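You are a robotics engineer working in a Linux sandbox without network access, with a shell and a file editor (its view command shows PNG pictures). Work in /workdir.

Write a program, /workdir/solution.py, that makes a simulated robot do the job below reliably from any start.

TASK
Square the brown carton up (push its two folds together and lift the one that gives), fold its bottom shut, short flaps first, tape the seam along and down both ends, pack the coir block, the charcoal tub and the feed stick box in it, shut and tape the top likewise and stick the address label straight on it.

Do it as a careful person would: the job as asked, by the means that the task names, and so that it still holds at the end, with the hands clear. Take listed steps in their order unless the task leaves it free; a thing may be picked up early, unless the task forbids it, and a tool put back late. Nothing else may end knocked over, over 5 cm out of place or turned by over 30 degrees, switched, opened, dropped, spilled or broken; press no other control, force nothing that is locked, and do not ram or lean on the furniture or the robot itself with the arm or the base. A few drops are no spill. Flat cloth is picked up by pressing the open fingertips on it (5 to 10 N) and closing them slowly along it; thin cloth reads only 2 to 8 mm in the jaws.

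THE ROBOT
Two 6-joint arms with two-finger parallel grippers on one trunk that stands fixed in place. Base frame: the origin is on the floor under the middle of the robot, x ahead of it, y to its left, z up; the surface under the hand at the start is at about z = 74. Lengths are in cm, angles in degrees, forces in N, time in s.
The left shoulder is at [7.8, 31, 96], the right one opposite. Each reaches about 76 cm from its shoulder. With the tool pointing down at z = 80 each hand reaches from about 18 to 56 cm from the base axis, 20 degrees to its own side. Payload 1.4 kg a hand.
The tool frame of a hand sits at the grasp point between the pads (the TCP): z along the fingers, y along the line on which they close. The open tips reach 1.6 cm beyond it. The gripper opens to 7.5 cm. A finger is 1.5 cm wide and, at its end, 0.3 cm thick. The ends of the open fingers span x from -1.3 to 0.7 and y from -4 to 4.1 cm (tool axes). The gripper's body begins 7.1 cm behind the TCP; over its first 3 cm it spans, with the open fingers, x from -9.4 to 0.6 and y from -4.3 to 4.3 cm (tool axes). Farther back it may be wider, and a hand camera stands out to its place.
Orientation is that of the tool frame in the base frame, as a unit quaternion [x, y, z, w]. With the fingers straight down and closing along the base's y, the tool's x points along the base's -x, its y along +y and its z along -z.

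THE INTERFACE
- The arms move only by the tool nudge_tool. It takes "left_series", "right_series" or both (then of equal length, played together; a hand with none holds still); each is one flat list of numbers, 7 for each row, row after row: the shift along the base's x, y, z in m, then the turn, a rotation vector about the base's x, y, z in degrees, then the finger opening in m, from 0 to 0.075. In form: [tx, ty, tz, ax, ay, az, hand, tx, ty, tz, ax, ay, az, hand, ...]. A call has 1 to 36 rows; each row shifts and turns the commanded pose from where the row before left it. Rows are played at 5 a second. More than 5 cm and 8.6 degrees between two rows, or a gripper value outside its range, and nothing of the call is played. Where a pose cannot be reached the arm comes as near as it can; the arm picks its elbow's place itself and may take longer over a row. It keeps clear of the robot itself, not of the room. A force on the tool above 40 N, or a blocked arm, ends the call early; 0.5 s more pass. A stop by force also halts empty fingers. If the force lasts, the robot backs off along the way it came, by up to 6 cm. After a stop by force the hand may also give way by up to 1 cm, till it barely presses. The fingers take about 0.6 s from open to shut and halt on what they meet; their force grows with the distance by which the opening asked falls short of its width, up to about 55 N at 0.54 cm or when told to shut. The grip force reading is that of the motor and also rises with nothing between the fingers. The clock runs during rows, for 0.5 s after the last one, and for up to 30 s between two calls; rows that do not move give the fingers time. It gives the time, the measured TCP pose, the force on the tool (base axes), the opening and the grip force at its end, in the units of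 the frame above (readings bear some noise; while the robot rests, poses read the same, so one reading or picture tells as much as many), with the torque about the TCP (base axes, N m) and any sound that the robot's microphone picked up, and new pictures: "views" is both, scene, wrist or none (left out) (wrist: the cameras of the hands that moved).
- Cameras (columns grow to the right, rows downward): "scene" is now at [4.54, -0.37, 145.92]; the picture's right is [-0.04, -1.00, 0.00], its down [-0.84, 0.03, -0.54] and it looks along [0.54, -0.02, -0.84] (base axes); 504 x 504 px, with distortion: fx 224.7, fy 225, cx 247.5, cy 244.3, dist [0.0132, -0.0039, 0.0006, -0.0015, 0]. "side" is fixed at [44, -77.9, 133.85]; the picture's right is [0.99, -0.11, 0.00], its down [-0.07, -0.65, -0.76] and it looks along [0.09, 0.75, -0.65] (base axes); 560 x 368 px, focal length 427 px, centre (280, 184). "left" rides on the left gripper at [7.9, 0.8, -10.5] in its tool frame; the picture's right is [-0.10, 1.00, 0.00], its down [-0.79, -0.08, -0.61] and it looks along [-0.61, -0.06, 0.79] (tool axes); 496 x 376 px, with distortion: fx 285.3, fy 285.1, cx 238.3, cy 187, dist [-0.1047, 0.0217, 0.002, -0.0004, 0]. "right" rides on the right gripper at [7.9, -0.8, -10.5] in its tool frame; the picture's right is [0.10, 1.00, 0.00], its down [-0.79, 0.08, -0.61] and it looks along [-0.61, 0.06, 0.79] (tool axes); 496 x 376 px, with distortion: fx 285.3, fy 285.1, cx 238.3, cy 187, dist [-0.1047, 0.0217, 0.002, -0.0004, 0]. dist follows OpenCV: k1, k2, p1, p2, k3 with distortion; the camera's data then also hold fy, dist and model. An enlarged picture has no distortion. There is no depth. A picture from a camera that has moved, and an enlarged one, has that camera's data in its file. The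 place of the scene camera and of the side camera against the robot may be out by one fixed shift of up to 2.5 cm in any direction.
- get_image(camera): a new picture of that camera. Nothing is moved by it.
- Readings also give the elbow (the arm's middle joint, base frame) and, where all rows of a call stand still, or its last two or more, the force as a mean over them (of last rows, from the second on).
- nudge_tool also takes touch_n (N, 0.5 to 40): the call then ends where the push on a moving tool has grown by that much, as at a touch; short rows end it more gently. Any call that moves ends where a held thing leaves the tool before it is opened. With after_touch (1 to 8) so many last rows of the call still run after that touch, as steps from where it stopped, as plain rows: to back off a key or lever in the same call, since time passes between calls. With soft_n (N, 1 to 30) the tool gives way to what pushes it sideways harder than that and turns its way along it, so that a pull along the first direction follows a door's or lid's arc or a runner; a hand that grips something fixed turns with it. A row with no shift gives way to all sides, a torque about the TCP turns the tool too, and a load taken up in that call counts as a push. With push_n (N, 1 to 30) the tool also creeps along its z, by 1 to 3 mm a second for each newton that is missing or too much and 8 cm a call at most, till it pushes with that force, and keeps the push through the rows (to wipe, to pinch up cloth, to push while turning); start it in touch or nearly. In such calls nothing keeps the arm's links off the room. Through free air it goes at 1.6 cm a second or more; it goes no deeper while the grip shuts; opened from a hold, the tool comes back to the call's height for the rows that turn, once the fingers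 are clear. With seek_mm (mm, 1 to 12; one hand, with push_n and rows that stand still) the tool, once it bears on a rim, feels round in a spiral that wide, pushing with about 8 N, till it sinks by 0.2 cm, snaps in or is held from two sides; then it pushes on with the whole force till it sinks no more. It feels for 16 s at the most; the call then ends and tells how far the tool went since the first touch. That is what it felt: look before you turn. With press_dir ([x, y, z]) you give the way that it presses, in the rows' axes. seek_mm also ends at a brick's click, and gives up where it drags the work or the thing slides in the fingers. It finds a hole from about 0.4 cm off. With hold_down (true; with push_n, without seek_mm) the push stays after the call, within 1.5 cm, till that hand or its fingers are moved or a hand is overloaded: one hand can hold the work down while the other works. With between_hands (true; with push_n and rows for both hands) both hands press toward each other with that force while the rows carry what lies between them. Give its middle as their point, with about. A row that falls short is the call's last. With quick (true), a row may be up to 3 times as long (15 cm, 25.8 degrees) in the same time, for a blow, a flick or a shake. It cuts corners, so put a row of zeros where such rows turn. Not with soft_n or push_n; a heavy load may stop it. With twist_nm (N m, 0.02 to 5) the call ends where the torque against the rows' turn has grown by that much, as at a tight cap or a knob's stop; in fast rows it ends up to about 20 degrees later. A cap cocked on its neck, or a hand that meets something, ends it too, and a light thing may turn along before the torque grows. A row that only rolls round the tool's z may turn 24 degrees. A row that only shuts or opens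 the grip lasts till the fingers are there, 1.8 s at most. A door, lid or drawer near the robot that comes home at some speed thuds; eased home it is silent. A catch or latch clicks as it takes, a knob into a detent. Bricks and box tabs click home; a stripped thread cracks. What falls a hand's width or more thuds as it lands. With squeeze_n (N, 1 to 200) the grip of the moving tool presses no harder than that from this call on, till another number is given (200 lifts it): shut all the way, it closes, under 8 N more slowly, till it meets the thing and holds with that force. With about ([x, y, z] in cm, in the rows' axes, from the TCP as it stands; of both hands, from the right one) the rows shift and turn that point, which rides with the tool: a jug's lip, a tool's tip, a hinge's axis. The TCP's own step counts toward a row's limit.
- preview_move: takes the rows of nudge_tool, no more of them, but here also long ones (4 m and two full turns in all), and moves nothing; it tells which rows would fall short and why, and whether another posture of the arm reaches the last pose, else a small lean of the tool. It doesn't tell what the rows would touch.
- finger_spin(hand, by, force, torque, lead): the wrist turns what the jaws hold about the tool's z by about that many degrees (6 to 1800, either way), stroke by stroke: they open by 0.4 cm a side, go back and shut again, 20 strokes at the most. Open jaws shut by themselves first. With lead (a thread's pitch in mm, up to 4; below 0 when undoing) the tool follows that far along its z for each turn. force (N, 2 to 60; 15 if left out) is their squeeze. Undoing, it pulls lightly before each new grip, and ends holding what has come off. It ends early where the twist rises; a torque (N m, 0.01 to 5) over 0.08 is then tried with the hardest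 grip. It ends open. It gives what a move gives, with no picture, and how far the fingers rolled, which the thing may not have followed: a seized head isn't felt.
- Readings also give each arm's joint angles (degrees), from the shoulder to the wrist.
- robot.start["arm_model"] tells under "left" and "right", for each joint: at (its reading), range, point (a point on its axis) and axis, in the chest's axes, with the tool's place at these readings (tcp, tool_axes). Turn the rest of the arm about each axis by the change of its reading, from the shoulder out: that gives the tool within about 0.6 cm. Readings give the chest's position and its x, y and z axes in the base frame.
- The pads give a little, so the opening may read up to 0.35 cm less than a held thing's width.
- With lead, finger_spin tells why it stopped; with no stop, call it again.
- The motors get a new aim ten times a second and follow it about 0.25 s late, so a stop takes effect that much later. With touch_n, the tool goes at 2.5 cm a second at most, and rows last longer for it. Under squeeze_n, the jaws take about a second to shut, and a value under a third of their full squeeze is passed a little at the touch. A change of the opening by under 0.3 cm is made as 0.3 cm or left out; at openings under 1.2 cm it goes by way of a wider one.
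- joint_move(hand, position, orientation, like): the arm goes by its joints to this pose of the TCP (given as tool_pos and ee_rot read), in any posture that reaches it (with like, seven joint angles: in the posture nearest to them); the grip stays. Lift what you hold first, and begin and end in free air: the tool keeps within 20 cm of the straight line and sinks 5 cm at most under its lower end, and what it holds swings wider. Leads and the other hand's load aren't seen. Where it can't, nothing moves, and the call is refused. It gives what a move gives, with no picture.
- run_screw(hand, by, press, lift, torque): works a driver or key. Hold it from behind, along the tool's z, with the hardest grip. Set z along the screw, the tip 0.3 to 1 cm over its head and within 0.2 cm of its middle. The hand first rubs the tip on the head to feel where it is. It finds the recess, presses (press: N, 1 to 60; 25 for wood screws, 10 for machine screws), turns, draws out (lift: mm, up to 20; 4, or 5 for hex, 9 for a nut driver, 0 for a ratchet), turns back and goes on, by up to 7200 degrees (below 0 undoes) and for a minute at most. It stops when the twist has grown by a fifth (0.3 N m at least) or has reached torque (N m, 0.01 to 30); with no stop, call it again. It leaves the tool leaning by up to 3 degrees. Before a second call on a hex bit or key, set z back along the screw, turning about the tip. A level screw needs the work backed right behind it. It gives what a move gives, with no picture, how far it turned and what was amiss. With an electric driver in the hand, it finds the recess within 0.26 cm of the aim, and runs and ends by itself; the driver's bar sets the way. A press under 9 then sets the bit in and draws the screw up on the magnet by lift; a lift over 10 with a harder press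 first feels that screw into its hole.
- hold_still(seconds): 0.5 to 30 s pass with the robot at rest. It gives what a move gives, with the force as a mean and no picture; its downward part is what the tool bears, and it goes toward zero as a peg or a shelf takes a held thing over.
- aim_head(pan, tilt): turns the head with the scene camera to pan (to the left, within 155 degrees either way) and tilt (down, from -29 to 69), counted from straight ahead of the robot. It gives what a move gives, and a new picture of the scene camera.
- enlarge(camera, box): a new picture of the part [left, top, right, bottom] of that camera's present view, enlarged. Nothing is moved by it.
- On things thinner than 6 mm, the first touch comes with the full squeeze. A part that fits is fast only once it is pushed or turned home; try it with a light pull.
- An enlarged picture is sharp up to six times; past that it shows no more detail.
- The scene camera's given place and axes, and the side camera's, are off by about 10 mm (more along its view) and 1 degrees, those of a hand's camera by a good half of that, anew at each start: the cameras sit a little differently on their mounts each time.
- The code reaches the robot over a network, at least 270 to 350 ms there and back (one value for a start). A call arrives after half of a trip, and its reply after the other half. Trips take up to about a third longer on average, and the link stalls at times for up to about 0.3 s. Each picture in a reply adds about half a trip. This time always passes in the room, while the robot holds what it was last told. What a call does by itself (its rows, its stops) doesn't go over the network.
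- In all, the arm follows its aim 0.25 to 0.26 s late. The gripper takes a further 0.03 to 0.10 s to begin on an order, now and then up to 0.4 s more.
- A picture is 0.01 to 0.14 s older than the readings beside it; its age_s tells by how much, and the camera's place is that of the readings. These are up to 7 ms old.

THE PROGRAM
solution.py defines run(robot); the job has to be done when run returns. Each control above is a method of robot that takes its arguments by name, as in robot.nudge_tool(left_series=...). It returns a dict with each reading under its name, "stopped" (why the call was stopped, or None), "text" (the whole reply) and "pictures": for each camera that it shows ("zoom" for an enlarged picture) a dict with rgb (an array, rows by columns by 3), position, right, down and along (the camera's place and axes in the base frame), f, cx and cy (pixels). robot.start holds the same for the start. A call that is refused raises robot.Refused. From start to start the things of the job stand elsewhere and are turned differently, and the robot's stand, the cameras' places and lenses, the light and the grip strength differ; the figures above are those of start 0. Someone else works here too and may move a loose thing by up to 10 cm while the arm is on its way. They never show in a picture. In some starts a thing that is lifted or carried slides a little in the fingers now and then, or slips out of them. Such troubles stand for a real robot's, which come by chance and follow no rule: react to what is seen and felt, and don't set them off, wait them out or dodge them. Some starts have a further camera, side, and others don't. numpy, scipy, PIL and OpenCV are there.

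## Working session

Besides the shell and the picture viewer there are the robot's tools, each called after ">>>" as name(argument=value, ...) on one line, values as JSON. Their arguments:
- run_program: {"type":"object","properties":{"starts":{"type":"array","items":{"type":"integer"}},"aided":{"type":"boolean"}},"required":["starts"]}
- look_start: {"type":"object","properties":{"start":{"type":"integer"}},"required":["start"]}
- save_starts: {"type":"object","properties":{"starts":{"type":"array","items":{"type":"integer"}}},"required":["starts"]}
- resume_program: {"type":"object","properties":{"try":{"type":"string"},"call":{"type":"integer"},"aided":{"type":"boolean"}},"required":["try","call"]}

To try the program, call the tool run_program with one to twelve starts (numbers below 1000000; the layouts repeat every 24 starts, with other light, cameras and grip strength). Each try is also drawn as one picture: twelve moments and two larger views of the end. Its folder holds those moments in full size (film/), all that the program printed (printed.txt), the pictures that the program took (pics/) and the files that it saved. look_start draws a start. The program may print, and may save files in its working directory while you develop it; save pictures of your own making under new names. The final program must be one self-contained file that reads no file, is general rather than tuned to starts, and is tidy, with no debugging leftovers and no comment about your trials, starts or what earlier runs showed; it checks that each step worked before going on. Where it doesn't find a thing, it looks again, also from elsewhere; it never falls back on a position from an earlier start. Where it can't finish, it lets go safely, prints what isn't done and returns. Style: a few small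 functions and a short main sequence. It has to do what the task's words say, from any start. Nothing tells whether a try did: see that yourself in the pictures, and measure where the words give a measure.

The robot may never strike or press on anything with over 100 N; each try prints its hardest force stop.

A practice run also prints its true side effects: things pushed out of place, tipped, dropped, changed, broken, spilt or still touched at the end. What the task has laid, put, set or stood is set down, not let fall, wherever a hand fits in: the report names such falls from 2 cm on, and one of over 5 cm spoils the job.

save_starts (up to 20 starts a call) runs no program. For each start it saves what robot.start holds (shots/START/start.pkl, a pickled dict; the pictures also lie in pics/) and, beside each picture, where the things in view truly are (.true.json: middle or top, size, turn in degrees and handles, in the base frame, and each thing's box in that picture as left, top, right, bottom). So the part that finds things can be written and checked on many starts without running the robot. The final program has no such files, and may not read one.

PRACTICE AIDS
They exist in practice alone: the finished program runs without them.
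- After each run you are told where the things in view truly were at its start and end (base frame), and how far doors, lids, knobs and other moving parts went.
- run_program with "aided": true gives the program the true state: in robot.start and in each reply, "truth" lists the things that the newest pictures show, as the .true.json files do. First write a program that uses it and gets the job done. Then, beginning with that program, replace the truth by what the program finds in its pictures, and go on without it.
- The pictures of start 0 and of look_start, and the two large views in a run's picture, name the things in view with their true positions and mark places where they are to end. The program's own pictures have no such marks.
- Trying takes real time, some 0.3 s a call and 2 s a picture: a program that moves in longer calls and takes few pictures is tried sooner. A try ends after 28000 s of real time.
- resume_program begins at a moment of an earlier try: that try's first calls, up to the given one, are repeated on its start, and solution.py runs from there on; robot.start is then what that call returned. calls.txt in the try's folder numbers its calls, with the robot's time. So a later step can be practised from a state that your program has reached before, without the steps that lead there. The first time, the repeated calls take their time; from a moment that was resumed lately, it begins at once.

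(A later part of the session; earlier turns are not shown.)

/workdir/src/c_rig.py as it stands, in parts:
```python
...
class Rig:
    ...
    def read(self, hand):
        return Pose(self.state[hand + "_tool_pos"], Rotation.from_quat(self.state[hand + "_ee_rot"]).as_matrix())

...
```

```bash
cd /workdir && cat src/a_geo.py src/b_view.py src/c_rig.py
```

```text
import copy
from collections import namedtuple
from contextlib import suppress
from itertools import chain, product, repeat

import cv2
import numpy as np
from scipy.ndimage import binary_fill_holes, map_coordinates
from scipy.optimize import least_squares
from scipy.spatial.transform import Rotation

X, Y, Z = np.eye(3)
SIDE = {"left": 1.0, "right": -1.0}
TABLE = 74.0
OPEN, SHUT = 7.5, 0.0


class Failed(Exception):
    """A step did not work and could not be put right."""


class NoWay(Failed):
    """No pose of the hand leaves room enough for what is to be done."""


# ---------------------------------------------------------------- geometry

def vec(*values):
    return np.array(values, float)


def norm(v):
    return float(np.linalg.norm(v))


def unit(v):
    return np.asarray(v, float) / norm(v)


def from_rotvec(degrees):
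    return cv2.Rodrigues(np.radians(np.asarray(degrees, float)))[0]


def rotvec(matrix):
    return Rotation.from_matrix(matrix).as_rotvec(degrees=True)


def rot(axis, degrees):
    return from_rotvec(unit(axis) * degrees)


def sin(degrees):
    return np.sin(np.radians(degrees))


def cos(degrees):
    return np.cos(np.radians(degrees))


def heading(degrees):
    return vec(cos(degrees), sin(degrees), 0)


def bearing(v):
    return float(np.degrees(np.arctan2(v[1], v[0])))


def wrap(degrees, period=360.0):
    return (degrees + period / 2) % period - period / 2


def cross(a, b):
    return vec(a[1] * b[2] - a[2] * b[1], a[2] * b[0] - a[0] * b[2], a[0] * b[1] - a[1] * b[0])


def tool_axes(along, camera_side):
    """Tool frame with its fingers along one direction and its camera towards another."""
    z = unit(along)
    x = unit(camera_side - z * np.dot(camera_side, z))
    return np.column_stack([x, cross(z, x), z])


class Pose:
    """A place and axes. pose @ other chains two poses, pose @ points carries points into the room."""

    def __init__(self, pos=(0, 0, 0), axes=np.eye(3)):
        self.pos, self.axes = np.array(pos, float), np.array(axes, float)

    def __matmul__(self, other):
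        if isinstance(other, Pose):
            return Pose(self @ other.pos, self.axes @ other.axes)
        return self.pos + np.asarray(other, float) @ self.axes.T

    def __add__(self, shift):
        return Pose(self.pos + shift, self.axes)

    def __sub__(self, shift):
        return Pose(self.pos - shift, self.axes)

    def inverse(self):
        return Pose(-self.pos @ self.axes, self.axes.T)

    def turned(self, matrix, about):
        return Pose(about + matrix @ (self.pos - about), matrix @ self.axes)

    def towards(self, other, part):
        turn = from_rotvec(rotvec(other.axes @ self.axes.T) * part)
        return Pose(self.pos + (other.pos - self.pos) * part, turn @ self.axes)

    def gap(self, other):
        return norm(other.pos - self.pos), norm(rotvec(other.axes @ self.axes.T))


def placed(point, axes, at):
    """The pose with these axes that puts its own point `at` on `point`."""
    return Pose(point - axes @ at, axes)


def level(x, y, yaw, z=TABLE):
    return Pose((x, y, z), rot(Z, yaw))


# ---------------------------------------------------------------- arm kinematics

JOINT_LOW = vec(-148, -88, 2, -88, -88, -118)
JOINT_HIGH = vec(148, 118, 175, 88, 88, 118)
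STIFFNESS = vec(160, 260, 170, 16, 16, 10.5)  # N m per radian
WRIST_TO_TCP = vec(4.4, 0, 16.63)
UPPER, FORE, FORE_BEND, WRIST = 26.4, 25.22, 13.76, 7.4
TIP = vec(0.2, 0, 1.6)
DOWN = tool_axes(-Z, -X)


def arm_base(hand):
    return vec(6, 30 * SIDE[hand], 96)


def arm_links(hand, q):
    """Shoulder, elbow, wrist joint, wrist centre and the tool pose for joint angles."""
    out, side = heading(q[0]), heading(q[0] + 90)
    upper, fore, last = (out * sin(a) + Z * cos(a) for a in (q[1], q[1] + q[2] - FORE_BEND, sum(q[1:4])))
    shoulder = arm_base(hand) + 2 * out
    elbow = shoulder + UPPER * upper
    joint = elbow + FORE * fore
    centre = joint + WRIST * last
    axes = np.column_stack([cross(side, last), side, last]) @ rot(X, q[4]) @ rot(Z, q[5])
    return shoulder, elbow, joint, centre, Pose(centre + axes @ WRIST_TO_TCP, axes)


def tool_pose(hand, q):
    return arm_links(hand, q)[4]


def joints_for(hand, pose):
    """Elbow-up joint angles for a tool pose, and how many degrees they keep from their limits."""
    centre = pose @ -WRIST_TO_TCP - arm_base(hand)
    out, side = heading(bearing(centre)), heading(bearing(centre) + 90)
    z = pose.axes[:, 2]
    swing = -np.degrees(np.arcsin(np.clip(z @ side, -1, 1)))
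    pitch = wrap(np.degrees(np.arctan2(z @ out, z[2])) - 135) + 135
    last = out * sin(pitch) + Z * cos(pitch)
    unrolled = np.column_stack([cross(side, last), side, last]) @ rot(X, swing)
    roll = bearing(pose.axes[:, 0] @ unrolled)
    joint = centre - WRIST * last - 2 * out
    reach = norm(joint)
    bend = np.arccos(np.clip((reach ** 2 - UPPER ** 2 - FORE ** 2) / (2 * UPPER * FORE), -1, 1))
    lift = np.degrees(np.arctan2(joint @ out, joint[2])
                      - np.arctan2(FORE * np.sin(bend), UPPER + FORE * np.cos(bend)))
    elbow = np.degrees(bend) + FORE_BEND
    q = vec(bearing(centre), lift, elbow, pitch - lift - elbow, swing, roll)
    return q, min((q - JOINT_LOW).min(), (JOINT_HIGH - q).min(), 4 * (UPPER + FORE - 0.5 - reach))


class Arm:
    """Converts between the poses that an arm's motors read and where its hand truly is."""

    def __init__(self, hand):
        self.hand = hand
        self.mount = np.zeros(3)
        self.set_errors(np.zeros(15))

    def set_errors(self, errors):
        self.errors, self.offsets = errors, errors[:6]
        self.base = Pose(errors[6:9]) @ Pose().turned(from_rotvec(errors[9:12]), arm_base(self.hand))
        self.camera_turn = from_rotvec(errors[12:15])

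    def pose_at(self, q):
        return self.base @ tool_pose(self.hand, q + self.offsets)

    def joints(self, pose):
        q, margin = joints_for(self.hand, self.base.inverse() @ pose)
        q = q - self.offsets
        return q, min(margin, (q - JOINT_LOW).min(), (JOINT_HIGH - q).min())

    def true(self, reading):
        return self.pose_at(joints_for(self.hand, reading)[0])

    def reading(self, pose):
        return tool_pose(self.hand, self.joints(pose)[0])

    def pressing(self, pose, force, at=TIP):
        """The pose to aim at so that the soft joints hold the tool at `pose`, its point `at` pushing with force."""
        q = self.joints(pose)[0]
        levers = np.array([self.pose_at(q + step) @ at - self.pose_at(q) @ at for step in 0.01 * np.eye(6)])
        return self.pose_at(q + np.degrees(np.degrees(levers @ force) / STIFFNESS))

    def camera(self, q, nominal):
        return self.pose_at(q) @ Pose(nominal.pos + self.mount, self.camera_turn @ nominal.axes)


# ---------------------------------------------------------------- pictures

class View:
    """A picture together with the camera that took it."""

    def __init__(self, picture):
        self.rgb = np.asarray(picture["rgb"])
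        axes = np.column_stack([picture["right"], picture["down"], picture["along"]])
        self.camera = Pose(picture["position"], Rotation.from_matrix(axes).as_matrix())
        self.focal = vec(picture["f"], picture.get("fy", picture["f"]))
        self.centre = vec(picture["cx"], picture["cy"])
        self.dist = np.array(picture.get("dist", [0] * 5), float)
        self.size = vec(*self.rgb.shape[1::-1])

    def pixels(self, points):
        p = self.camera.inverse() @ points
        depth = np.maximum(p[..., 2], 0.5)
        x, y = np.clip(p[..., 0] / depth, -1.6, 1.6), np.clip(p[..., 1] / depth, -1.6, 1.6)
        k1, k2, p1, p2, _ = self.dist
        r2 = x * x + y * y
        gain = 1 + k1 * r2 + k2 * r2 * r2
        return self.centre + self.focal * np.stack([x * gain + 2 * p1 * x * y + p2 * (r2 + 2 * x * x),
                                                    y * gain + p1 * (r2 + 2 * y * y) + 2 * p2 * x * y], -1)

    def rays(self, pixels):
        flat = (np.asarray(pixels, float).reshape(-1, 1, 2) - self.centre) / self.focal
        flat = cv2.undistortPoints(flat, np.eye(3), self.dist)[:, 0]
        rays = np.column_stack([flat, np.ones(len(flat))]) @ self.camera.axes.T
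        return rays.reshape(np.shape(pixels)[:-1] + (3,))

    def on_plane(self, pixels, point, normal=Z):
        rays, eye = self.rays(pixels), self.camera.pos
        return eye + rays * (np.dot(point - eye, normal) / (rays @ normal))[..., None]

    def shows(self, pixels, border=2):
        return ((pixels > border) & (pixels < self.size - 1 - border)).all(-1)

    def warmth(self):
        """How much redder than blue each pixel is; card stands out from the table by this."""
        rgb = self.rgb.astype(np.float32)
        return cv2.GaussianBlur((rgb[..., 0] - rgb[..., 2]) / (rgb.sum(2) + 10), (0, 0), 0.7)


def sample(image, pixels, order=1):
    return map_coordinates(image, [pixels[..., 1], pixels[..., 0]], order=order, mode="nearest")


class Edges:
    """Points along the straight edges of a thing, each with the way out of the thing."""

    def __init__(self, segments, spacing=0.5):
        rows = [(a + (b - a) * part, unit(b - a), out)
                for a, b, out in (np.array(s, float) for s in segments)
                for part in np.linspace(0, 1, max(2, int(norm(b - a) / spacing)))]
        self.points, self.along, self.out = (np.array(column) for column in zip(*rows))

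    def in_view(self, view, pose):
        """The points' pixels and the outward normals of the edges there."""
        at = view.pixels(pose @ self.points)
        normal = (view.pixels(pose @ (self.points + 0.1 * self.along)) - at)[:, ::-1] * (1, -1)
        normal /= np.linalg.norm(normal, axis=1, keepdims=True) + 1e-9
        outward = ((view.pixels(pose @ (self.points + 0.1 * self.out)) - at) * normal).sum(1)
        return at, normal * np.sign(outward)[:, None]


class Match:
    """Where a picture shows the card's edges, looked for within `reach` pixels of where they should be."""

    def __init__(self, view, edges, pose, reach, shift=(0, 0)):
        at, normal = edges.in_view(view, pose)
        at = at + shift
        steps = np.arange(-reach - 1.5, reach + 1.6, 0.5)
        lines = at[:, None] + normal[:, None] * steps[:, None]
        warmth = sample(view.warmth(), lines)
        dark = cv2.dilate((view.rgb.max(2) < 0.45 * np.percentile(view.rgb, 80)).astype(np.uint8), np.ones((5, 5)))
        hidden = (sample(dark, lines, 0) > 0) | ~view.shows(lines)
        drop = (warmth[:, :-4] - warmth[:, 4:]) * ~(hidden[:, :-4] | hidden[:, 4:])
        drop *= warmth[:, 4:] < 0.6 * warmth[:, :-4] + 0.02
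        best = drop[:, 1:-1].argmax(1) + 1
        before, peak, after = (drop[np.arange(len(at)), best + k] for k in (-1, 0, 1))
        offset = steps[best + 2] + 0.25 * (before - after) / np.minimum(before - 2 * peak + after, -1e-6)
        found = (peak > 0.035) & (before > 0) & (after > 0)
        self.view, self.points = view, edges.points[found]
        self.pixels, self.normal = (at + normal * offset[:, None])[found], normal[found]

    def misfit(self, pose):
        return ((self.view.pixels(pose @ self.points) - self.pixels) * self.normal).sum(1)


def best_shift(view, edges, pose, reach):
    """The shift in the picture that lays the most of these edges on edges of card."""
    at, normal = edges.in_view(view, pose)
    warmth = cv2.GaussianBlur(view.warmth(), (0, 0), 2.5)
    grid = np.arange(-reach, reach + 1, 3.0)
    shifts = np.stack(np.meshgrid(grid, grid), -1).reshape(-1, 1, 2)
    drop = sample(warmth, at + shifts - 7 * normal) - sample(warmth, at + shifts + 7 * normal)
    return shifts[(np.clip(drop, -0.15, 0.15) * view.shows(at + shifts)).sum(1).argmax(), 0]


def fingertips(pictures):
    """The pixels of the two open fingertips, from hand pictures with bright things behind them."""
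    bright = np.percentile([p.max(2) for p in pictures], 75, axis=0).astype(np.float32)
    bright = cv2.resize(bright, None, fx=4, fy=4, interpolation=cv2.INTER_CUBIC)
    rows = len(bright)
    limit = (np.percentile(bright[rows * 2 // 3:], 20) + np.median(bright[rows // 4:rows // 2])) / 2
    mask = cv2.morphologyEx((bright < limit).astype(np.uint8), cv2.MORPH_OPEN, np.ones((5, 5)))
    mask[:rows * 3 // 10] = 0
    labels = cv2.connectedComponents(mask)[1]
    v, u = np.nonzero(labels == np.bincount(labels[rows * 3 // 4:].ravel(), minlength=2)[1:].argmax() + 1)
    pixels = (np.column_stack([u, v]) + 0.5) / 4 - 0.5
    tips = []
    for side in (-1, 1):
        half = pixels[(pixels[:, 0] - bright.shape[1] / 8) * side > 25]
        height = half @ vec(-0.3 * side, -1)
        tips.append(half[height > height.max() - 1].mean(0) if len(half) else (0, 0))
    return np.array(tips)


# ---------------------------------------------------------------- the robot

def hand_camera(hand):
    s = SIDE[hand]
    along, down = vec(-0.61, -0.06 * s, 0.79), vec(-0.79, -0.08 * s, -0.61)
    return Pose((7.9, 0.8 * s, -10.5), tool_axes(along, cross(down, along)))


class Rig:
    """The robot, moved and read in true room coordinates."""

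    def __init__(self, robot):
        self.robot, self.state = robot, robot.start
        self.arms = {hand: Arm(hand) for hand in SIDE}
        self.sent = {hand: self.read(hand) for hand in SIDE}
        self.grip = {hand: OPEN for hand in SIDE}
        self.head, self.whole = Pose(), None
        self.greys = {camera: [] for camera in ("scene", *SIDE)}

    def read(self, hand):
        return Pose(self.state[hand + "_tool_pos"], Rotation.from_quat(self.state[hand + "_ee_rot"]).as_matrix())

    def pose(self, hand):
        return self.arms[hand].true(self.read(hand))

    def aim(self, hand):
        return self.arms[hand].true(self.sent[hand])

    def force(self, hand):
        return np.array(self.state[hand + "_wrist_force"])

    def width(self, hand):
        return self.state[hand + "_gripper_width"]

    def _steps(self, ways, grip, speed):
        """Cuts the hands' ways into rows of equal number, each a pose and an opening."""
        steps = {hand: [] for hand in ways}
        last = {hand: self.aim(hand) for hand in ways}
        for leg in zip(*ways.values()):
            gaps = [last[hand].gap(pose) for hand, pose in zip(ways, leg)]
            count = int(max(max(length / speed, angle / min(7.0, 4 * speed)) for length, angle in gaps) + 0.999) or 1
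            for hand, pose in zip(ways, leg):
                opening = self.grip[hand] if grip is None else grip
                steps[hand] += [(last[hand].towards(pose, (k + 1) / count), opening) for k in range(count)]
                last[hand] = pose
        return steps

    def _rows(self, hand, steps):
        poses = [self.sent[hand]] + [self.arms[hand].reading(pose) for pose, _ in steps]
        return np.ravel([(*(new.pos - last.pos) / 100, *rotvec(new.axes @ last.axes.T), opening / 100)
                         for last, new, (_, opening) in zip(poses, poses[1:], steps)]).tolist()

    def move(self, ways, speed=3.0, grip=None, rest=0, **options):
        """Moves hands along {hand: pose or poses}, speed cm a row; with touch_n, tells whether they went all the way."""
        ways = {hand: [way] if isinstance(way, Pose) else list(way) for hand, way in ways.items()}
        steps = self._steps(ways, grip, speed)
        steps = {hand: rows + rows[-1:] * rest for hand, rows in steps.items()}
        for first in range(0, len(next(iter(steps.values()))), 36):
            stopped = self._play({hand: rows[first:first + 36] for hand, rows in steps.items()}, options)
            if stopped and "touch_n" in options and "left the tool" not in stopped:
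                return False
            if stopped:
                raise Failed("a move was " + stopped.split(";")[0])
        return True

    def _play(self, steps, options):
        self.state = self.robot.nudge_tool(**{hand + "_series": self._rows(hand, steps[hand]) for hand in steps}, **options)
        for hand, rows in steps.items():
            self.sent[hand], self.grip[hand] = self.arms[hand].reading(rows[-1][0]), rows[-1][1]
        for hand in SIDE:
            if self.state["stopped"] or hand + " hand out of reach" in self.state["text"]:
                self.sent[hand] = self.read(hand)
        return self.state["stopped"]

    def in_the_way(self, left, rights):
        """Asks the robot whether the left arm, in this pose, would keep the right hand from these poses."""
        arm = self.arms["left"]
        there = [arm.pose_at(q) for q in np.linspace(arm.joints(self.aim("left"))[0], arm.joints(left)[0], 6)]
        ways = {"left": there + [left] * len(rights), "right": [self.aim("right")] * len(there) + rights}
        reply = self.robot.preview_move(**{hand + "_series": self._rows(hand, [(pose, self.grip[hand]) for pose in way])
                                           for hand, way in ways.items()})
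        return "other arm" in reply["text"].partition("right hand")[2]

    def set_grip(self, hand, width, rest=1, **options):
        self._play({hand: [(self.aim(hand), width)] * (1 + rest)}, options)
        return self.width(hand)

    def feel(self, hand, way, speed, force):
        """Follows a way until it is stopped twice at the same place; tells whether it got to the end."""
        way, stops = list(way), []
        while not self.move({hand: way}, speed=speed, rest=1, touch_n=force):
            here = self.pose(hand)
            if any(here.gap(stop)[0] < 0.2 for stop in stops):
                return False
            stops.append(here)
            while len(way) > 1 and here.gap(way[1])[0] < way[0].gap(way[1])[0]:
                way.pop(0)
        return True

    def touch(self, hand, direction, distance):
        if self.feel(hand, [self.aim(hand) + direction * distance], 0.3, 9):
            raise Failed("the %s hand felt nothing where it should have" % hand)
        return self.pose(hand)

    def wait(self, seconds):
        self.state = self.robot.hold_still(seconds=seconds)

    def _view(self, camera, reply, name):
        view = View(reply["pictures"][name])
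        if camera in SIDE:
            reading = self.read(camera)
            view.q, view.nominal = joints_for(camera, reading)[0], reading.inverse() @ view.camera
        else:
            view.nominal = view.camera
        greys = self.greys[camera] = (self.greys[camera] + [grey_tint(view.rgb)])[:8]
        view.source, view.grey = camera, vec(*np.percentile(greys, 25, axis=0)[:2], np.median(greys, 0)[2])
        return self.locate(view)

    def locate(self, view):
        """Gives a view its camera's true pose."""
        known = view.source in SIDE
        view.camera = self.arms[view.source].camera(view.q, view.nominal) if known else self.head @ view.nominal
        return view

    def look(self, camera):
        return self._view(camera, self.robot.get_image(camera=camera), camera)

    def face_table(self):
        self.whole = self._view("scene", self.robot.aim_head(pan=-15, tilt=58), "scene")

    def zoom(self, points):
        """An enlarged picture of the scene camera round these points."""
        whole = self.locate(self.whole)
        pixels = whole.pixels(points)
        low, high = pixels.min(0), pixels.max(0)
        half = whole.size * min(0.5, max(((high - low) / whole.size).max() / 2, 0.06))
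        middle = np.clip((low + high) / 2, half, whole.size - half)
        box = [float(value) for value in (*(middle - half), *(middle + half))]
        return self._view("scene", self.robot.enlarge(camera="scene", box=box), "zoom")
```

```bash
cd /workdir && cat src/y_main.py src/g_job.py && cat src/harness.py && ls runs/090* && cat tmp/lay.py
```

```text
# ---------------------------------------------------------------- the job

def back_off(job):
    """After a step has failed: frees the hands, sets down what they hold and looks at the carton again."""
    rig = job.rig
    for hand in SIDE:
        name, grip = job.held.get(hand, (None, None))
        if name in KINDS and rig.set_grip(hand, SHUT, rest=3) < 1:
            lost = (rig.pose(hand) @ grip.inverse()).towards(job.places[name], 0.5)
            job.put(name, level(*lost.pos[:2], bearing(lost.axes[:, 0])))
            let_go(job, hand, 3)
        elif name is None and rig.width(hand) < 7:
            let_go(job, hand, min(OPEN, rig.width(hand) + 1.5))
        job.space.withdraw(hand)
    if any(name == GUN for name, _ in job.held.values()):
        leave_gun(job, job.places[GUN])
    job.park()
    if job.carton and job.seen.angle < 12 and job.carton.angle < 12:
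        see_flat(job)
    elif job.carton:
        see_carton(job)
    for hand in [hand for hand, (name, _) in job.held.items() if name in SIZES]:
        put_aside(job, hand)


def attempt(job, step, *arguments):
    """Does a step, and after each trouble backs off and tries it anew; tells whether it got done."""
    for number in range(6):
        try:
            if number:
                back_off(job)
            step(job, *arguments)
            return True
        except (Failed, job.rig.robot.Refused) as trouble:
            print("Trouble: %s." % trouble)
    return False


STEPS = [("find the things", get_to_know),
         ("lay the tape gun ready", lay_gun_ready),
         ("square the carton up", square_up),
         ("stand it bottom up", turn_to, 90),
         ("fold the bottom's short flaps", fold_short_flaps, BOTTOM),
         ("fold the bottom's long flaps", fold_long_flaps, BOTTOM),
         ("tape the bottom", tape_seam, BOTTOM),
         ("turn the carton upright", turn_to, 270),
         ("pack the coir block", pack, COIR, 1),
         ("pack the feed stick box", pack, FEED, -1),
         ("pack the charcoal tub", pack, TUB, 1),
         ("fold the top's short flaps", fold_short_flaps, TOP),
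         ("fold the top's long flaps", fold_long_flaps, TOP),
         ("tape the top", tape_seam, TOP),
         ("put the tape gun back", put_gun_back),
         ("lay the label on", lay_label),
         ("press the label on", press_label)]


def give_up(job):
    """Sets down whatever is still held, frees the hands and puts the gun back, as far as that can be done."""
    rig = job.rig
    with suppress(Failed, rig.robot.Refused):
        back_off(job)
    for hand in list(job.held):
        with suppress(Failed, rig.robot.Refused):
            rig.feel(hand, [rig.aim(hand) + Z * (TABLE + 2 - rig.aim(hand).pos[2])], 1, 12)
            let_go(job, hand, OPEN)
            job.space.withdraw(hand)
    if GUN in job.turned:
        attempt(job, put_gun_back)


def run(robot):
    job = Job(robot)
    for number, (_, step, *arguments) in enumerate(STEPS):
        if not attempt(job, step, *arguments):
            give_up(job)
            print("Not done: %s." % "; ".join(what for what, *_ in STEPS[number:]))
            return
    print("The parcel is packed, taped and labelled.")


# ---------------------------------------------------------------- the job's state

PARK = {"left": Pose((24, 42, 99), DOWN), "right": Pose((20, -57, 100), rot(Z, -45) @ DOWN)}


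def other_hand(hand):
    return "left" if hand == "right" else "right"


def touching(point, axes, normal, width=SHUT):
    """The pose with these axes whose fingertips just touch the plane through a point."""
    pose = placed(point, axes, TIP)
    balls = carried(pose, hand_balls(width)[:2 * len(FINGER)])
    return pose - normal * ((balls[:, :3] - point) @ normal - balls[:, 3]).min()


def tips_first(turns, normal=Z):
    """Those tool axes with which the fingertips touch a plane first, not the fingers' sloping backs."""
    return [axes for axes in turns if (touching(0 * Z, axes, normal) @ TIP) @ normal < 0.5]


def drawn_back(pose, distance):
    return pose @ Pose(-Z * distance)


class Job:
    """The robot and what it knows of the things."""

    def __init__(self, robot):
        self.rig = Rig(robot)
        self.space = Space(self.rig)
        self.places, self.held, self.turned, self.edge = {}, {}, set(), 19.0
        self.carton, self.seen, self.taped = None, None, set()

    def expect(self, carton):
        self.carton = carton
        self.space.things["carton"] = carton.boxes()

    def put(self, name, pose):
        self.places[name] = pose
        self.space.things[name] = [(pose @ box, half) for box, half in KINDS[name].boxes]

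    def hold(self, hand, name, grip, balls):
        """Notes that a hand has taken a thing; grip is the tool's pose in the thing's frame."""
        self.space.things.pop(name, None)
        self.held[hand] = name, grip
        self.space.loads[hand] = carried(grip.inverse(), balls)

    def release(self, hand):
        self.held.pop(hand, None)
        self.space.loads[hand] = np.zeros((0, 4))

    def around(self, carton, without=(), more=()):
        """The obstacles, with the carton as given."""
        return self.space.boxes(["carton"], carton.boxes(without) + list(more))

    def park(self, *hands):
        for hand in hands or SIDE:
            if self.rig.read(hand).gap(PARK[hand])[0] > 4:
                self.space.travel(hand, self.rig.arms[hand].true(PARK[hand]), slack=0.7)

    def pinch(self, hand):
        if not 0.12 < self.rig.set_grip(hand, SHUT) < 0.6:
            raise Failed("the %s hand did not get hold of the flap" % hand)

    def press(self, hand, pose, force, at=TIP):
        return self.rig.arms[hand].pressing(pose, force, at)

    def hidden(self, view, point, carton=True):
        """Marks where the arms or the carton may stand between the camera and a point."""
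        nearer = lambda at: norm(at - view.camera.pos) < norm(point - view.camera.pos) + 1
        balls = np.vstack([self.space.balls(hand, self.rig.pose(hand), load=False) for hand in SIDE])
        boxes = self.space.things.get("carton", []) if carton else []
        return covered(view, [ball for ball in balls if nearer(ball[:3])], [box for box in boxes if nearer(box[0].pos)])

import pickle as _pk, traceback as _tb, types as _ty
class _Count:
    def __init__(s,robot,n,start): s._r=robot; s.n=n; s.start=start; s.Refused=robot.Refused
    def __getattr__(s,name):
        def call(**kw):
            s.n+=1; return getattr(s._r,name)(**kw)
        return call
def _reg():
    m=_ty.ModuleType('sol'); _sys.modules['sol']=m
    for k,v in list(globals().items()):
        if isinstance(v,type) and v.__module__ in(__name__,'builtins','sol') and k[0].isupper() and k!='Rotation':
            try: v.__module__='sol'; setattr(m,k,v)
            except TypeError: pass
def run(robot):
    _reg(); t0=time.time()
    if _RESUME:
        n,start,job=_pk.load(open(_RESUME,'rb')); r=_Count(robot,n,start); job.rig.robot=r; job.rig.state=robot.start if 'left_tool_pos' in robot.start else job.rig.state
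    else:
        r=_Count(robot,0,robot.start); job=Job(r)
    if LABEL in job.places: _put(job,LABEL,job.places[LABEL])
    JOB[0]=job; end='ok'; k=-1
    globals()['print']=log
    try:
        for k in range(_FIRST,_LAST+1):
            what,step,*args=STEPS[k]; TAG[0]=str(k)
            if _ONCE: globals()[step.__name__](job,*args)
            elif not attempt(job,globals()[step.__name__],*args): raise Failed('gave up')
            job.rig.robot=None; _pk.dump((r.n,r.start,job),open('ck_%d.pkl'%k,'wb')); job.rig.robot=r
            log('-- %d %s done, call %d, t %.0f, real %.0f'%(k,what,r.n,job.rig.state['t'],time.time()-t0))
        if 'extra' in globals(): extra(job)
    except Exception as e:
        end='FAILED %r'%e; log(_tb.format_exc()[-700:])
    del globals()['print']
    if not DRY: _pk.dump(VIEWS,open('views.pkl','wb'))
    open('log.txt','w').write('\n'.join(LOG)+'\n'); open('trace.txt','w').write('\n'.join(TRACE)+'\n')
    print('step',k,end,'troubles',sum(l.startswith('Trouble') for l in LOG),'real %.0f'%(time.time()-t0))
runs/090_start82:
calls.txt
ck_0.pkl
ck_1.pkl
ck_2.pkl
film
film.png
log.txt
pics
printed.txt
solution.py
trace.txt
views.pkl

runs/090_start87:
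calls.txt
ck_0.pkl
ck_1.pkl
film
film.png
log.txt
pics
printed.txt
solution.py
trace.txt
views.pkl
exec(open('/workdir/tmp/ld.py').read())
import json
def truth(s):
    t={}
    for f in glob.glob(f'/workdir/shots/{s}/pics/*.true.json'):
        d=json.load(open(f)); d=d if isinstance(d,list) else d.get('things',d)
        for x in d: t[x['name']]=x
    return t
def start(s): return pickle.load(open(f'/workdir/shots/{s}/start.pkl','rb'))
def views(run): return pickle.load(open(glob.glob('/workdir/runs/%s/views.pkl'%run)[0],'rb'))
def dset(s): return views('07[01]_start%d'%s)
def tagged(V,tag): return [v for v in V if v.tag==tag]
def mont(ims,cols,scale=1,out='/workdir/tmp/a.png'):
    ims=[cv2.resize(i if i.ndim==3 else cv2.cvtColor(i,cv2.COLOR_GRAY2RGB),None,fx=scale,fy=scale,interpolation=cv2.INTER_AREA) for i in ims]
    h=max(i.shape[0] for i in ims); w=max(i.shape[1] for i in ims); o=np.zeros((h*-(-len(ims)//cols),w*cols,3),np.uint8)
    for k,i in enumerate(ims): o[k//cols*h:k//cols*h+i.shape[0],k%cols*w:k%cols*w+i.shape[1]]=i
    cv2.imwrite(out,o[...,::-1])
```

```bash
cd /workdir && cat src/dev1.py | cut -c1-220; cat tmp/e.py | cut -c1-220; head -30 runs/090_start87/log.txt | cut -c1-250; cat tmp/ld.py
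```

```text
import time, sys as _sys
np.set_printoptions(precision=2, suppress=True, linewidth=200)
DRY=False; VIEWS=[]; TAG=['']; LOG=[]; TRACE=[]; JOB=[None]
def log(*a): s=' '.join(str(x) for x in a); LOG.append(s); TRACE.append(s)
def tdict(r): return {t['name']:t for t in r.get('truth') or []}
def flat_truth(T):
    b=T['brown carton back wall']; yaw=bearing(-np.array(b['axis'])); c=np.array(b['centre'])+15*heading(yaw+90); return level(c[0],c[1],yaw)
TN={COIR:COIR,FEED:FEED,TUB:TUB,GUN:'green tape gun',LABEL:LABEL}
def thing_truth(n,t):
    x=t[TN[n]]; return level(*x['centre'][:2],x['yaw']+90*(n==LABEL),KINDS[n].z)
def box(c,h): return np.array([np.array(c)+vec(a,b,0)*h for a in(-1,1) for b in(-1,1)])
def ortho(view,origin,ex,ey,x0,x1,y0,y1,k=30,grid=True):
    xs=np.arange(x0,x1,1/k); ys=np.arange(y1,y0,-1/k); P=origin+xs[None,:,None]*ex+ys[:,None,None]*ey
    px=view.pixels(P).astype(np.float32); im=cv2.remap(view.rgb,px[...,0],px[...,1],cv2.INTER_CUBIC).copy()
    if grid:
        for x in range(int(np.ceil(x0)),int(x1)+1):
            for y in range(int(np.ceil(y0)),int(y1)+1): cv2.circle(im,(int((x-x0)*k),int((y1-y)*k)),2 if x%5==0 and y%5==0 else 1,(255,0,0) if x and y else (0,255,0),-1)
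    return im
Pose.__repr__=lambda p:'P(%.1f,%.1f,%.1f;%.0f)'%(*p.pos,bearing(p.axes[:,0]))
def caller(skip=('_mv2','move','feel','pinch','let_go','set_grip','touch','travel','park','_dbg','<lambda>','clamp','roll','_roll2','_v2','zoom','look','_view')):
    f=_sys._getframe(2); via=''
    while f.f_code.co_name in skip: via=f.f_code.co_name[:4]+'.'; f=f.f_back
    return '%s:%d %s'%(f.f_code.co_name,f.f_lineno,via)
def fit_carton(t,prior):
    c=prior.changed(); obs={}
    for n,x in t.items():
        if n.startswith('brown carton') and 'now' in x:
            w=n.split()[2:]
            if w[1]=='wall':
                c.angle=180-x['now'] if w[0]=='back' else x['now']; obs[w[0]]=x['centre']
            else:
                k=(w[0],BOTTOM if w[1]=='bottom' else TOP); c.flaps[k]=x['now']; obs[k]=x['centre']
    if 'brown carton' in t: obs['front']=t['brown carton']['centre']
    c.err=9; c.obs=set(obs)
    if len(obs)<3: return c
    P=c.changed(pose=Pose()).panels(); a=np.array([P[k][0].pos for k in obs]); b=np.array(list(obs.values()))
    R=Rotation.align_vectors(b-b.mean(0),a-a.mean(0))[0].as_matrix(); c.pose=Pose(b.mean(0)-R@a.mean(0),R); c.err=abs(c.pose@a-b).max(); return c
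def cstr(c):
    return 'C%s roll %.0f z %.1f ang %.0f '%(c.stance().round(1),np.degrees(c.pose.axes[2,1]),c.corners()[:,2].min()-TABLE,c.angle)+' '.join('%s%s=%.0f'%(k[0][0],'bt'[k[1]>0],a) for k,a in sorted(c.flaps.items(),key=lamb
_play=Rig._play
def _dbg(s,series,options):
    who=caller(); stop=_play(s,series,options); st=s.state; o='  #%d t%.0f %s'%(s.robot.n,st['t'],who)
    for h in series:
        p=s.pose(h); o+=' %s tip%s lag%s F%s w%.2f'%(h[0].upper(),(p@TIP).round(1),(p@TIP-s.aim(h)@TIP).round(1),s.force(h).round(0),s.width(h))
    o+=''.join(' ['+l[:60]+']' for l in st['text'].split('\n') if 'heard' in l)
    t=tdict(st)
    if t and getattr(JOB[0],'carton',None):
        c=fit_carton(t,JOB[0].carton)
        if c.err<9: o+='\n         '+cstr(c)
        for h,(n,g) in JOB[0].held.items():
            if TN.get(n) in t: o+=' | %s in hand %s'%(n[:4],((s.pose(h)@g.inverse()).inverse()@t[TN[n]]['centre']).round(1))
    TRACE.append(o)
    if (stop or 'out of reach' in st['text']) and 'touc' not in who:
        log('  !! #%d %s'%(s.robot.n,who),[l[:170] for l in st['text'].split('\n') if 'reach' in l or l.startswith('stopped')])
    return stop
Rig._play=_dbg
def why(S,h,pose,boxes,width,other=None):
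    q,m=S.rig.arms[h].joints(pose); b=S.balls(h,pose,width,q); g=boxes.gaps(b)
    return 'q%s m%.0f box%.1f@%d stand%.1f'%(q.round(0),m,g.min(),g.argmin(),S.stand.gaps(b[:-2]).min())+('' if other is None else ' other%.1f'%ball_gap(b,other))
_best=Space.best
def _fmt(o): return ' '.join(str((x[:,2].round(1),x[:,0].round(1)) if getattr(x,'shape',0)==(3,3) else _fmt(x) if isinstance(x,tuple) else round(float(x),2) if isinstance(x,(float,np.floating)) else x) for x in (o if isi
def _best2(options,rooms,what,*a,**k):
    options=list(options); t0=time.process_time()
    try:
        o=_best(options,rooms,what,*a,**k)
        log('   >',what,_fmt(o),'room %.1f'%min(rooms(o)),'%.0fs'%(time.process_time()-t0)); return o
    except Failed:
        R=sorted([(-min(r),i,r) for i in range(0,len(options),1+len(options)//400) for r in [list(rooms(options[i]))]])
        for _,i,r in R[:2]: log('   no',what,_fmt(options[i]),np.array(r))
        if not R: log('   no options',what)
        raise
Space.best=staticmethod(_best2)
_v=Rig._view
def _v2(s,camera,reply,name):
    v=_v(s,camera,reply,name); v.truth=tdict(reply); v.tag=TAG[0]+' '+caller(); v.call=s.robot.n; job=JOB[0]
    v.prior=getattr(job,'carton',None); v.places=dict(job.places); v.held=dict(job.held); v.hands={h:s.pose(h) for h in SIDE}
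    v.balls=np.vstack([job.space.balls(h,s.pose(h)) for h in SIDE]); VIEWS.append(v); return v
Rig._view=_v2
def sidezoom(rig,centre,half):
    r=rig.robot
    if 'side' not in r.start['pictures']: return {}
    v=View(r.start['pictures']['side']); p=v.pixels(centre); k=half*v.focal[0]/norm(centre-v.camera.pos); kx=k*560/368
    return tdict(r.enlarge(camera='side',box=[float(max(0,p[0]-kx)),float(max(0,p[1]-k)),float(min(560,p[0]+kx)),float(min(368,p[1]+k))]))
_put=Job.put
def _put2(job,n,pose):
    _put(job,n,pose); t=VIEWS[-1].truth if VIEWS else {}; who=caller(())
    if TN[n] in t and who.split(':')[0] in('locate','confirm','look_round'):
        T=thing_truth(n,t); log('    %s %s %s err %s %.0f'%(who,n[:6],pose,(pose.pos-T.pos)[:2].round(1),wrap(bearing(pose.axes[:,0])-bearing(T.axes[:,0]),180)*(n!=TUB)))
Job.put=_put2
_la=look_again
def look_again(job,view,kind,before):
    p=_la(job,view,kind,before)
    if p is None or kind is FLAT: log('    again',before,p)
    return p
def true_carton(job,v):
    t=dict(v.truth)
    if t and len([n for n in t if n.startswith('brown carton')])<7: t.update(sidezoom(job.rig,job.carton.middle(),20))
    v.true=fit_carton(t,job.carton); return v.true
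def cdiff(c,t):
    if t.err>1: return 'no truth'
    fl=[k for k in c.flaps if k in t.obs and abs(c.flaps[k]-t.flaps[k])>3]
    return 'err %s ang %+.0f '%((c.stance()-t.stance()).round(1),c.angle-t.angle)+' '.join('%s%s %.0f/%.0f'%(k[0][0],'bt'[k[1]>0],c.flaps[k],t.flaps[k]) for k in fl)
_cl=carton_likenesses; _LK=[]
def carton_likenesses(job,radius):
    _LK.append(_cl(job,radius)); return _LK[-1]
_see=see_carton
def see_carton(job,shut=None):
    _LK.clear()
    try: _see(job,shut)
    finally:
        if _LK:
            f=_LK[-1][1]; f.view.fit=job.carton
            log('    saw',cstr(job.carton),'q%.2f'%f.quality(job.carton),'SEARCHED'*(len(_LK)>3),cdiff(job.carton,true_carton(job,f.view)))
_cc=confirm_carton
def confirm_carton(job):
    try: _cc(job)
    except Failed:
        c=_LK[-1][0]; c.view.true=fit_carton(c.view.truth,job.carton); log('    confirm failed',cdiff(job.carton,c.view.true)); raise

def dry_hooks(g):
    st={'n':0}
    def seen(job): st['n']+=1; return st['n']>1
    g.update(tape_shows=lambda *a:(True,True),label_is_seen=seen,bear_down=lambda job,pose,a,f:job.rig.move({'left':job.press('left',pose,-Z*25)}),extra=lambda job:0)
_tis=tape_shows
def tape_shows(job,seam):
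    r=_tis(job,seam); log('    tape seen',r); return r
_bd=bear_down
def bear_down(job,pose,asked,force):
    n=job.rig.robot.n; _bd(job,pose,asked,force); log('    bear',job.rig.robot.n-n,'calls',job.rig.force('left').round(0))
def extra(job):
    if _LAST<16: return
    seam=seam_frame(job.carton,TOP); S=job.space
    for h,s in SIDE.items():
        tgt=seam@vec(0,11.3*s,-5); B=S.boxes(); O=S.other(h)
        opts=[(seam@vec(a,(11.3+d)*s,z),k) for a in(-8,0,8) for d in(14,20,25) for z in(8,14,20) for k in range(0,360,30)]
        P=lambda o: looking_pose(h,o[0],tgt,heading(o[1]))
        try:
            o=_best(opts,lambda o:[S.room(h,P(o),B,OPEN,O)],'look',lambda o:2-2*abs(unit(o[0]-tgt)@seam.axes[:,1]),3,2)
            S.travel(h,P(o),width=OPEN,rest=1); TAG[0]='end'; job.rig.look(h); job.park(h)
        except Failed as e: log('no look',e)

_roll=Strip.roll; _centre=Strip.centre
def _roll2(s,*p,**k):
    t=_roll(s,*p,**k); h=''.join(l for l in t.splitlines() if 'heard' in l); h=h.replace('heard:','').replace('rip','r').replace('snap','S').replace(' ','').replace(',','') or '.'
    s.txt=getattr(s,'txt','')+' '+h
    TRACE.append('      roll %s -> %s F%s %s'%(np.array(p[-1]).round(1),(s.aim.inverse()@(s.rig.pose('right')@(TAPING_GRIP.inverse()@ROLLER))).round(1),(s.rig.force('right')@s.seam.axes).round(0),h)); return t
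def _centre2(s):
    a,b=s.aim.pos,s.seam.pos; _centre(s); d=(a-s.aim.pos)@s.seam.axes[:,0]; e=(s.seam.pos-b)@s.seam.axes[:,0]; s.txt+=(' [%+.1f'%d if d else ' [?')+('s%+.1f]'%e if abs(e)>.25 else ']'); TRACE.append('      centre %.2f'%d
Strip.roll=_roll2; Strip.centre=_centre2
_cut=Strip.cut
def _cut2(s):
    s.txt+=' |'; _cut(s); log('    strip',s.txt)
Strip.cut=_cut2
_mv=Rig.move
def _mv2(s,ways,*a,**k):
    jam=_sys._getframe(1).f_code.co_name=='push_flaps' and k.get('rest')==4 and _sys._getframe(1).f_locals['force']==0
    try: return _mv(s,ways,*a,**k)
    finally:
        if jam and not globals().get('DRY') and (s.state['stopped'] or max(norm(s.force(h)) for h in SIDE)>14):
            log('    JAM',[s.force(h).round(0) for h in SIDE]); t=TAG[0]; TAG[0]='jam'; s.zoom(around_point(JOB[0].carton.middle()+Z*5,14)); s.look('left'); s.look('right'); TAG[0]=t
Rig.move=_mv2
    locate:1110  coir b P(34.9,7.8,74.0;0) err [ 0.9 -0.2] 2
    locate:1110  feed s P(46.0,12.7,74.0;88) err [1.  0.2] 2
    locate:1110  charco P(31.0,17.6,74.0;-16) err [ 0.4 -0.2] 0
    locate:1110  tape g P(48.0,-46.6,74.0;6) err [ 3.3 -1.4] 2
    locate:1110  addres P(55.6,12.5,81.5;2) err [1.1 0.5] 2
    locate:1110  coir b P(33.5,7.7,74.0;-2) err [-0.5 -0.3] 0
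    locate:1110  feed s P(44.5,12.4,74.0;88) err [-0.5 -0.1] 2
    locate:1110  charco P(30.0,17.5,74.0;-15) err [-0.6 -0.3] 0
    locate:1110  tape g P(44.7,-45.2,74.0;4) err [ 0. -0.] -0
    locate:1110  addres P(54.0,12.0,81.5;1) err [-0.5 -0. ] 1
-- 0 find the things done, call 50, t 158, real 307
    locate:1110  tape g P(44.7,-45.2,74.0;3) err [ 0. -0.] -1
   > move the tape gun 0 30 -6.5 -1 0 room 1.7 0s
    confirm:1152  tape g P(44.4,-45.3,74.0;5) err [-0.3 -0.1] 1
    locate:1110  tape g P(37.7,-63.1,74.0;35) err [ 0.  -0.1] 1
-- 1 lay the tape gun ready done, call 62, t 202, real 370
   > open the carton P(45.0,-11.6,74.0;6) room 1.4 3s
   > slide the carton (array([ 0.2,  0.1, -1. ]), array([0.8, 0.6, 0.2])) room 2.1 0s
   > slide the carton (array([ 0.,  0., -1.]), array([-0.8, -0.6,  0. ])) room 4.0 0s
    again P(42.9,-9.6,74.0;1) P(42.7,-9.6,74.0;1)
   > open the carton P(44.6,-11.3,74.0;5) room 0.9 0s
   > square the carton 36 0.15 room 0.9 0s
   > square the carton 0 room 2.6 0s
Trouble: the right hand felt nothing where it should have.
   > open the carton P(44.7,-11.3,74.0;4) room 1.0 0s
   > square the carton 36 0.15 room 1.0 0s
   > square the carton 0 room 2.6 0s
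Trouble: the right hand felt nothing where it should have.
   > open the carton P(44.7,-11.3,74.0;4) room 1.0 0s
   > square the carton 36 0.15 room 1.0 0s
import glob,sys,types,pickle
__name__='sol'
exec(''.join(open(f).read() for f in sorted(glob.glob('/workdir/src/[a-y]_*.py'))+['/workdir/src/dev1.py']))
m=types.ModuleType('sol'); m.__dict__.update(globals()); sys.modules['sol']=m
def ck(run,name): return pickle.load(open(glob.glob('/workdir/runs/%s*/ck_%s.pkl'%(run,name))[0],'rb'))[2]
```

```bash
cd /workdir && cat > tmp/m1.py <<'E'
exec(open('/workdir/tmp/lay.py').read())
import re,os
for d in sorted(glob.glob('/workdir/runs/0[89]*_start*')):
    if not os.path.exists(d+'/ck_0.pkl'): continue
    try: job=pickle.load(open(d+'/ck_0.pkl','rb'))[2]
    except Exception as e: continue
    tr=open(d+'/trace.txt').read() if os.path.exists(d+'/trace.txt') else ''
    z={h:re.findall(r'ease_open:\d+ touc\. %s tip\[([^\]]*)\]'%h,tr) for h in 'RL'}
    z={h:(v[-1].split()[-1] if v else '-') for h,v in z.items()}
    print(os.path.basename(d),'L',job.rig.arms['left'].mount.round(1),z['L'],'R',job.rig.arms['right'].mount.round(1),z['R'])
E
python tmp/m1.py
```

```text
082_start0 L [-0.3  0.4  0.2] 74. R [-0.8  0.2  0.8] 74.3
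082_start1 L [ 0.3 -0.2  0.5] 74.1 R [ 0.2  0.1 -0.2] 74.2
082_start2 L [-0.1 -0.3 -0.2] 74. R [-0.6  0.4  0.6] 74.
082_start3 L [-0.4  0.5 -0.2] 74. R [-0.   0.3 -0.1] 74.4
082_start4 L [-0.6  0.5 -0.6] 74.1 R [ 0.  0. -0.] 74.1
082_start5 L [-0.4 -0.3  0.5] 74.3 R [ 0.3 -0.1 -0. ] 74.3
082_start6 L [ 0.2 -0.6 -0.7] 74.2 R [0. 0. 0.] 73.5
082_start7 L [ 0.4 -0.  -0.4] 74.5 R [-0.1  0.3  0.8] 74.
083_start0 L [0. 0. 0.] - R [0. 0. 0.] -
084_start10 L [-0.4  0.4 -0.1] 74.2 R [-0.5 -0.1  1. ] 74.
084_start11 L [-0.3  0.1 -0.1] 74.3 R [ 0.   0.2 -0.1] 74.4
084_start12 L [-0.4 -0.1  0.2] 74.1 R [-0.6  0.3  0.1] 73.9
084_start13 L [ 0.3 -0.4  0.3] 74.1 R [-0.4 -0.8  0.3] 74.2
084_start14 L [-1.  -0.3  1.3] 74.2 R [-1.1  0.7  0.8] 74.4
084_start15 L [ 0.7 -0.  -0.5] 74.2 R [ 0.   0.2 -0.4] 74.2
084_start16 L [-0.5 -0.9  0.3] 74.5 R [ 1.5 -0.2 -0.7] 74.4
084_start17 L [-0.5 -0.2  0.6] 74.3 R [ 0.5 -0.2 -0.3] 74.2
084_start18 L [ 0.3  0.4 -0.8] 74.2 R [0.  0.8 0.8] 74.2
084_start6 L [ 0.2 -0.7 -0.7] 74.2 R [0. 0. 0.] 73.6
084_start8 L [ 0.2 -0.3 -0.2] 74.5 R [0.6 0.  0.2] 74.2
084_start9 L [ 0.5 -0.1  0.4] 74.3 R [ 0.2 -0.1  0.1] 74.4
085_start10 L [0. 0. 0.] - R [0. 0. 0.] -
086_start24 L [-0.4  0.1  0.6] - R [-0.1 -0.5  0.7] -
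086_start25 L [-0.2 -0.   0.5] - R [ 0.7  0.1 -0.8] -
086_start26 L [ 0.4 -0.4 -0.3] - R [-0.4  0.5  0.3] -
086_start27 L [ 0.3 -0.3 -0.5] - R [0.  0.3 0.6] -
086_start28 L [ 0.3 -0.3 -0.1] 74.2 R [ 0.4  0.4 -0.3] 74.2
086_start29 L [0.4 0.  0.2] - R [ 0.6 -0.5 -0. ] -
086_start31 L [-0.1 -0.3 -0. ] 74.5 R [ 0.4 -0.1 -0.5] 74.2
086_start43 L [-0.4  0.3  0.4] - R [-0.5 -0.  -0. ] -
086_start44 L [-0.5  0.4  0.4] - R [-0.2  0.1 -0.1] -
086_start45 L [0.2 0.  0.2] - R [0.3 0.  0.1] -
086_start46 L [-0.1  0.4 -0.2] 74.2 R [-0.6  0.2  0.1] 74.3
086_start47 L [-0.5  0.8  0.7] - R [-0.1  0.3 -0.4] -
087_start24 L [-0.4  0.1  0.6] - R [-0.1 -0.5  0.7] -
087_start26 L [ 0.4 -0.4 -0.2] - R [-0.4  0.5  0.3] -
087_start43 L [-0.3  0.3  0.4] - R [-0.5  0.  -0. ] -
087_start45 L [0.3 0.  0.2] - R [ 0.2 -0.   0.1] -
088_start67 L [ 0.9 -0.2  0.2] 74.1 R [-0.1  0.1 -0.2] 74.4
088_start68 L [0.3 0.8 0.1] 74.2 R [ 0.3 -0.1  0. ] 74.3
088_start69 L [-0.  -0.2  0.1] 74.2 R [ 0.5 -0.2 -0.8] 74.2
088_start70 L [ 0.7 -0.4 -0.7] 74.3 R [ 0.2  0.3 -0.4] 74.3
088_start71 L [ 0.4 -0.7  0.1] 74.3 R [-0.5 -0.6  0.4] 74.1
088_start72 L [-0.9 -0.1  0.5] 74.2 R [0.  0.6 0.6] 74.2
088_start73 L [-0.4 -0.7  0.5] 74. R [ 1.   0.5 -0.9] 74.2
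088_start74 L [-0.3 -0.1  0. ] 74.1 R [-0.  -0.5 -0.2] 74.
088_start75 L [0.5 0.4 0.2] 74.2 R [ 0.2 -0.3  0. ] 74.2
088_start76 L [-0.5 -0.2 -0.1] 74.2 R [ 1.1  0.5 -0.2] 74.1
088_start77 L [ 0.5 -0.3 -0.7] 74.2 R [-0.3 -0.2  0.1] 74.4
088_start78 L [-0.1 -0.4  0.1] 73.9 R [ 0.3 -0.2 -0.8] 74.2
090_start82 L [0. 0. 0.] 73.8 R [ 1.2  0.1 -1.3] 74.
090_start87 L [0.  0.3 0.3] - R [0. 0. 0.] 72.9
```

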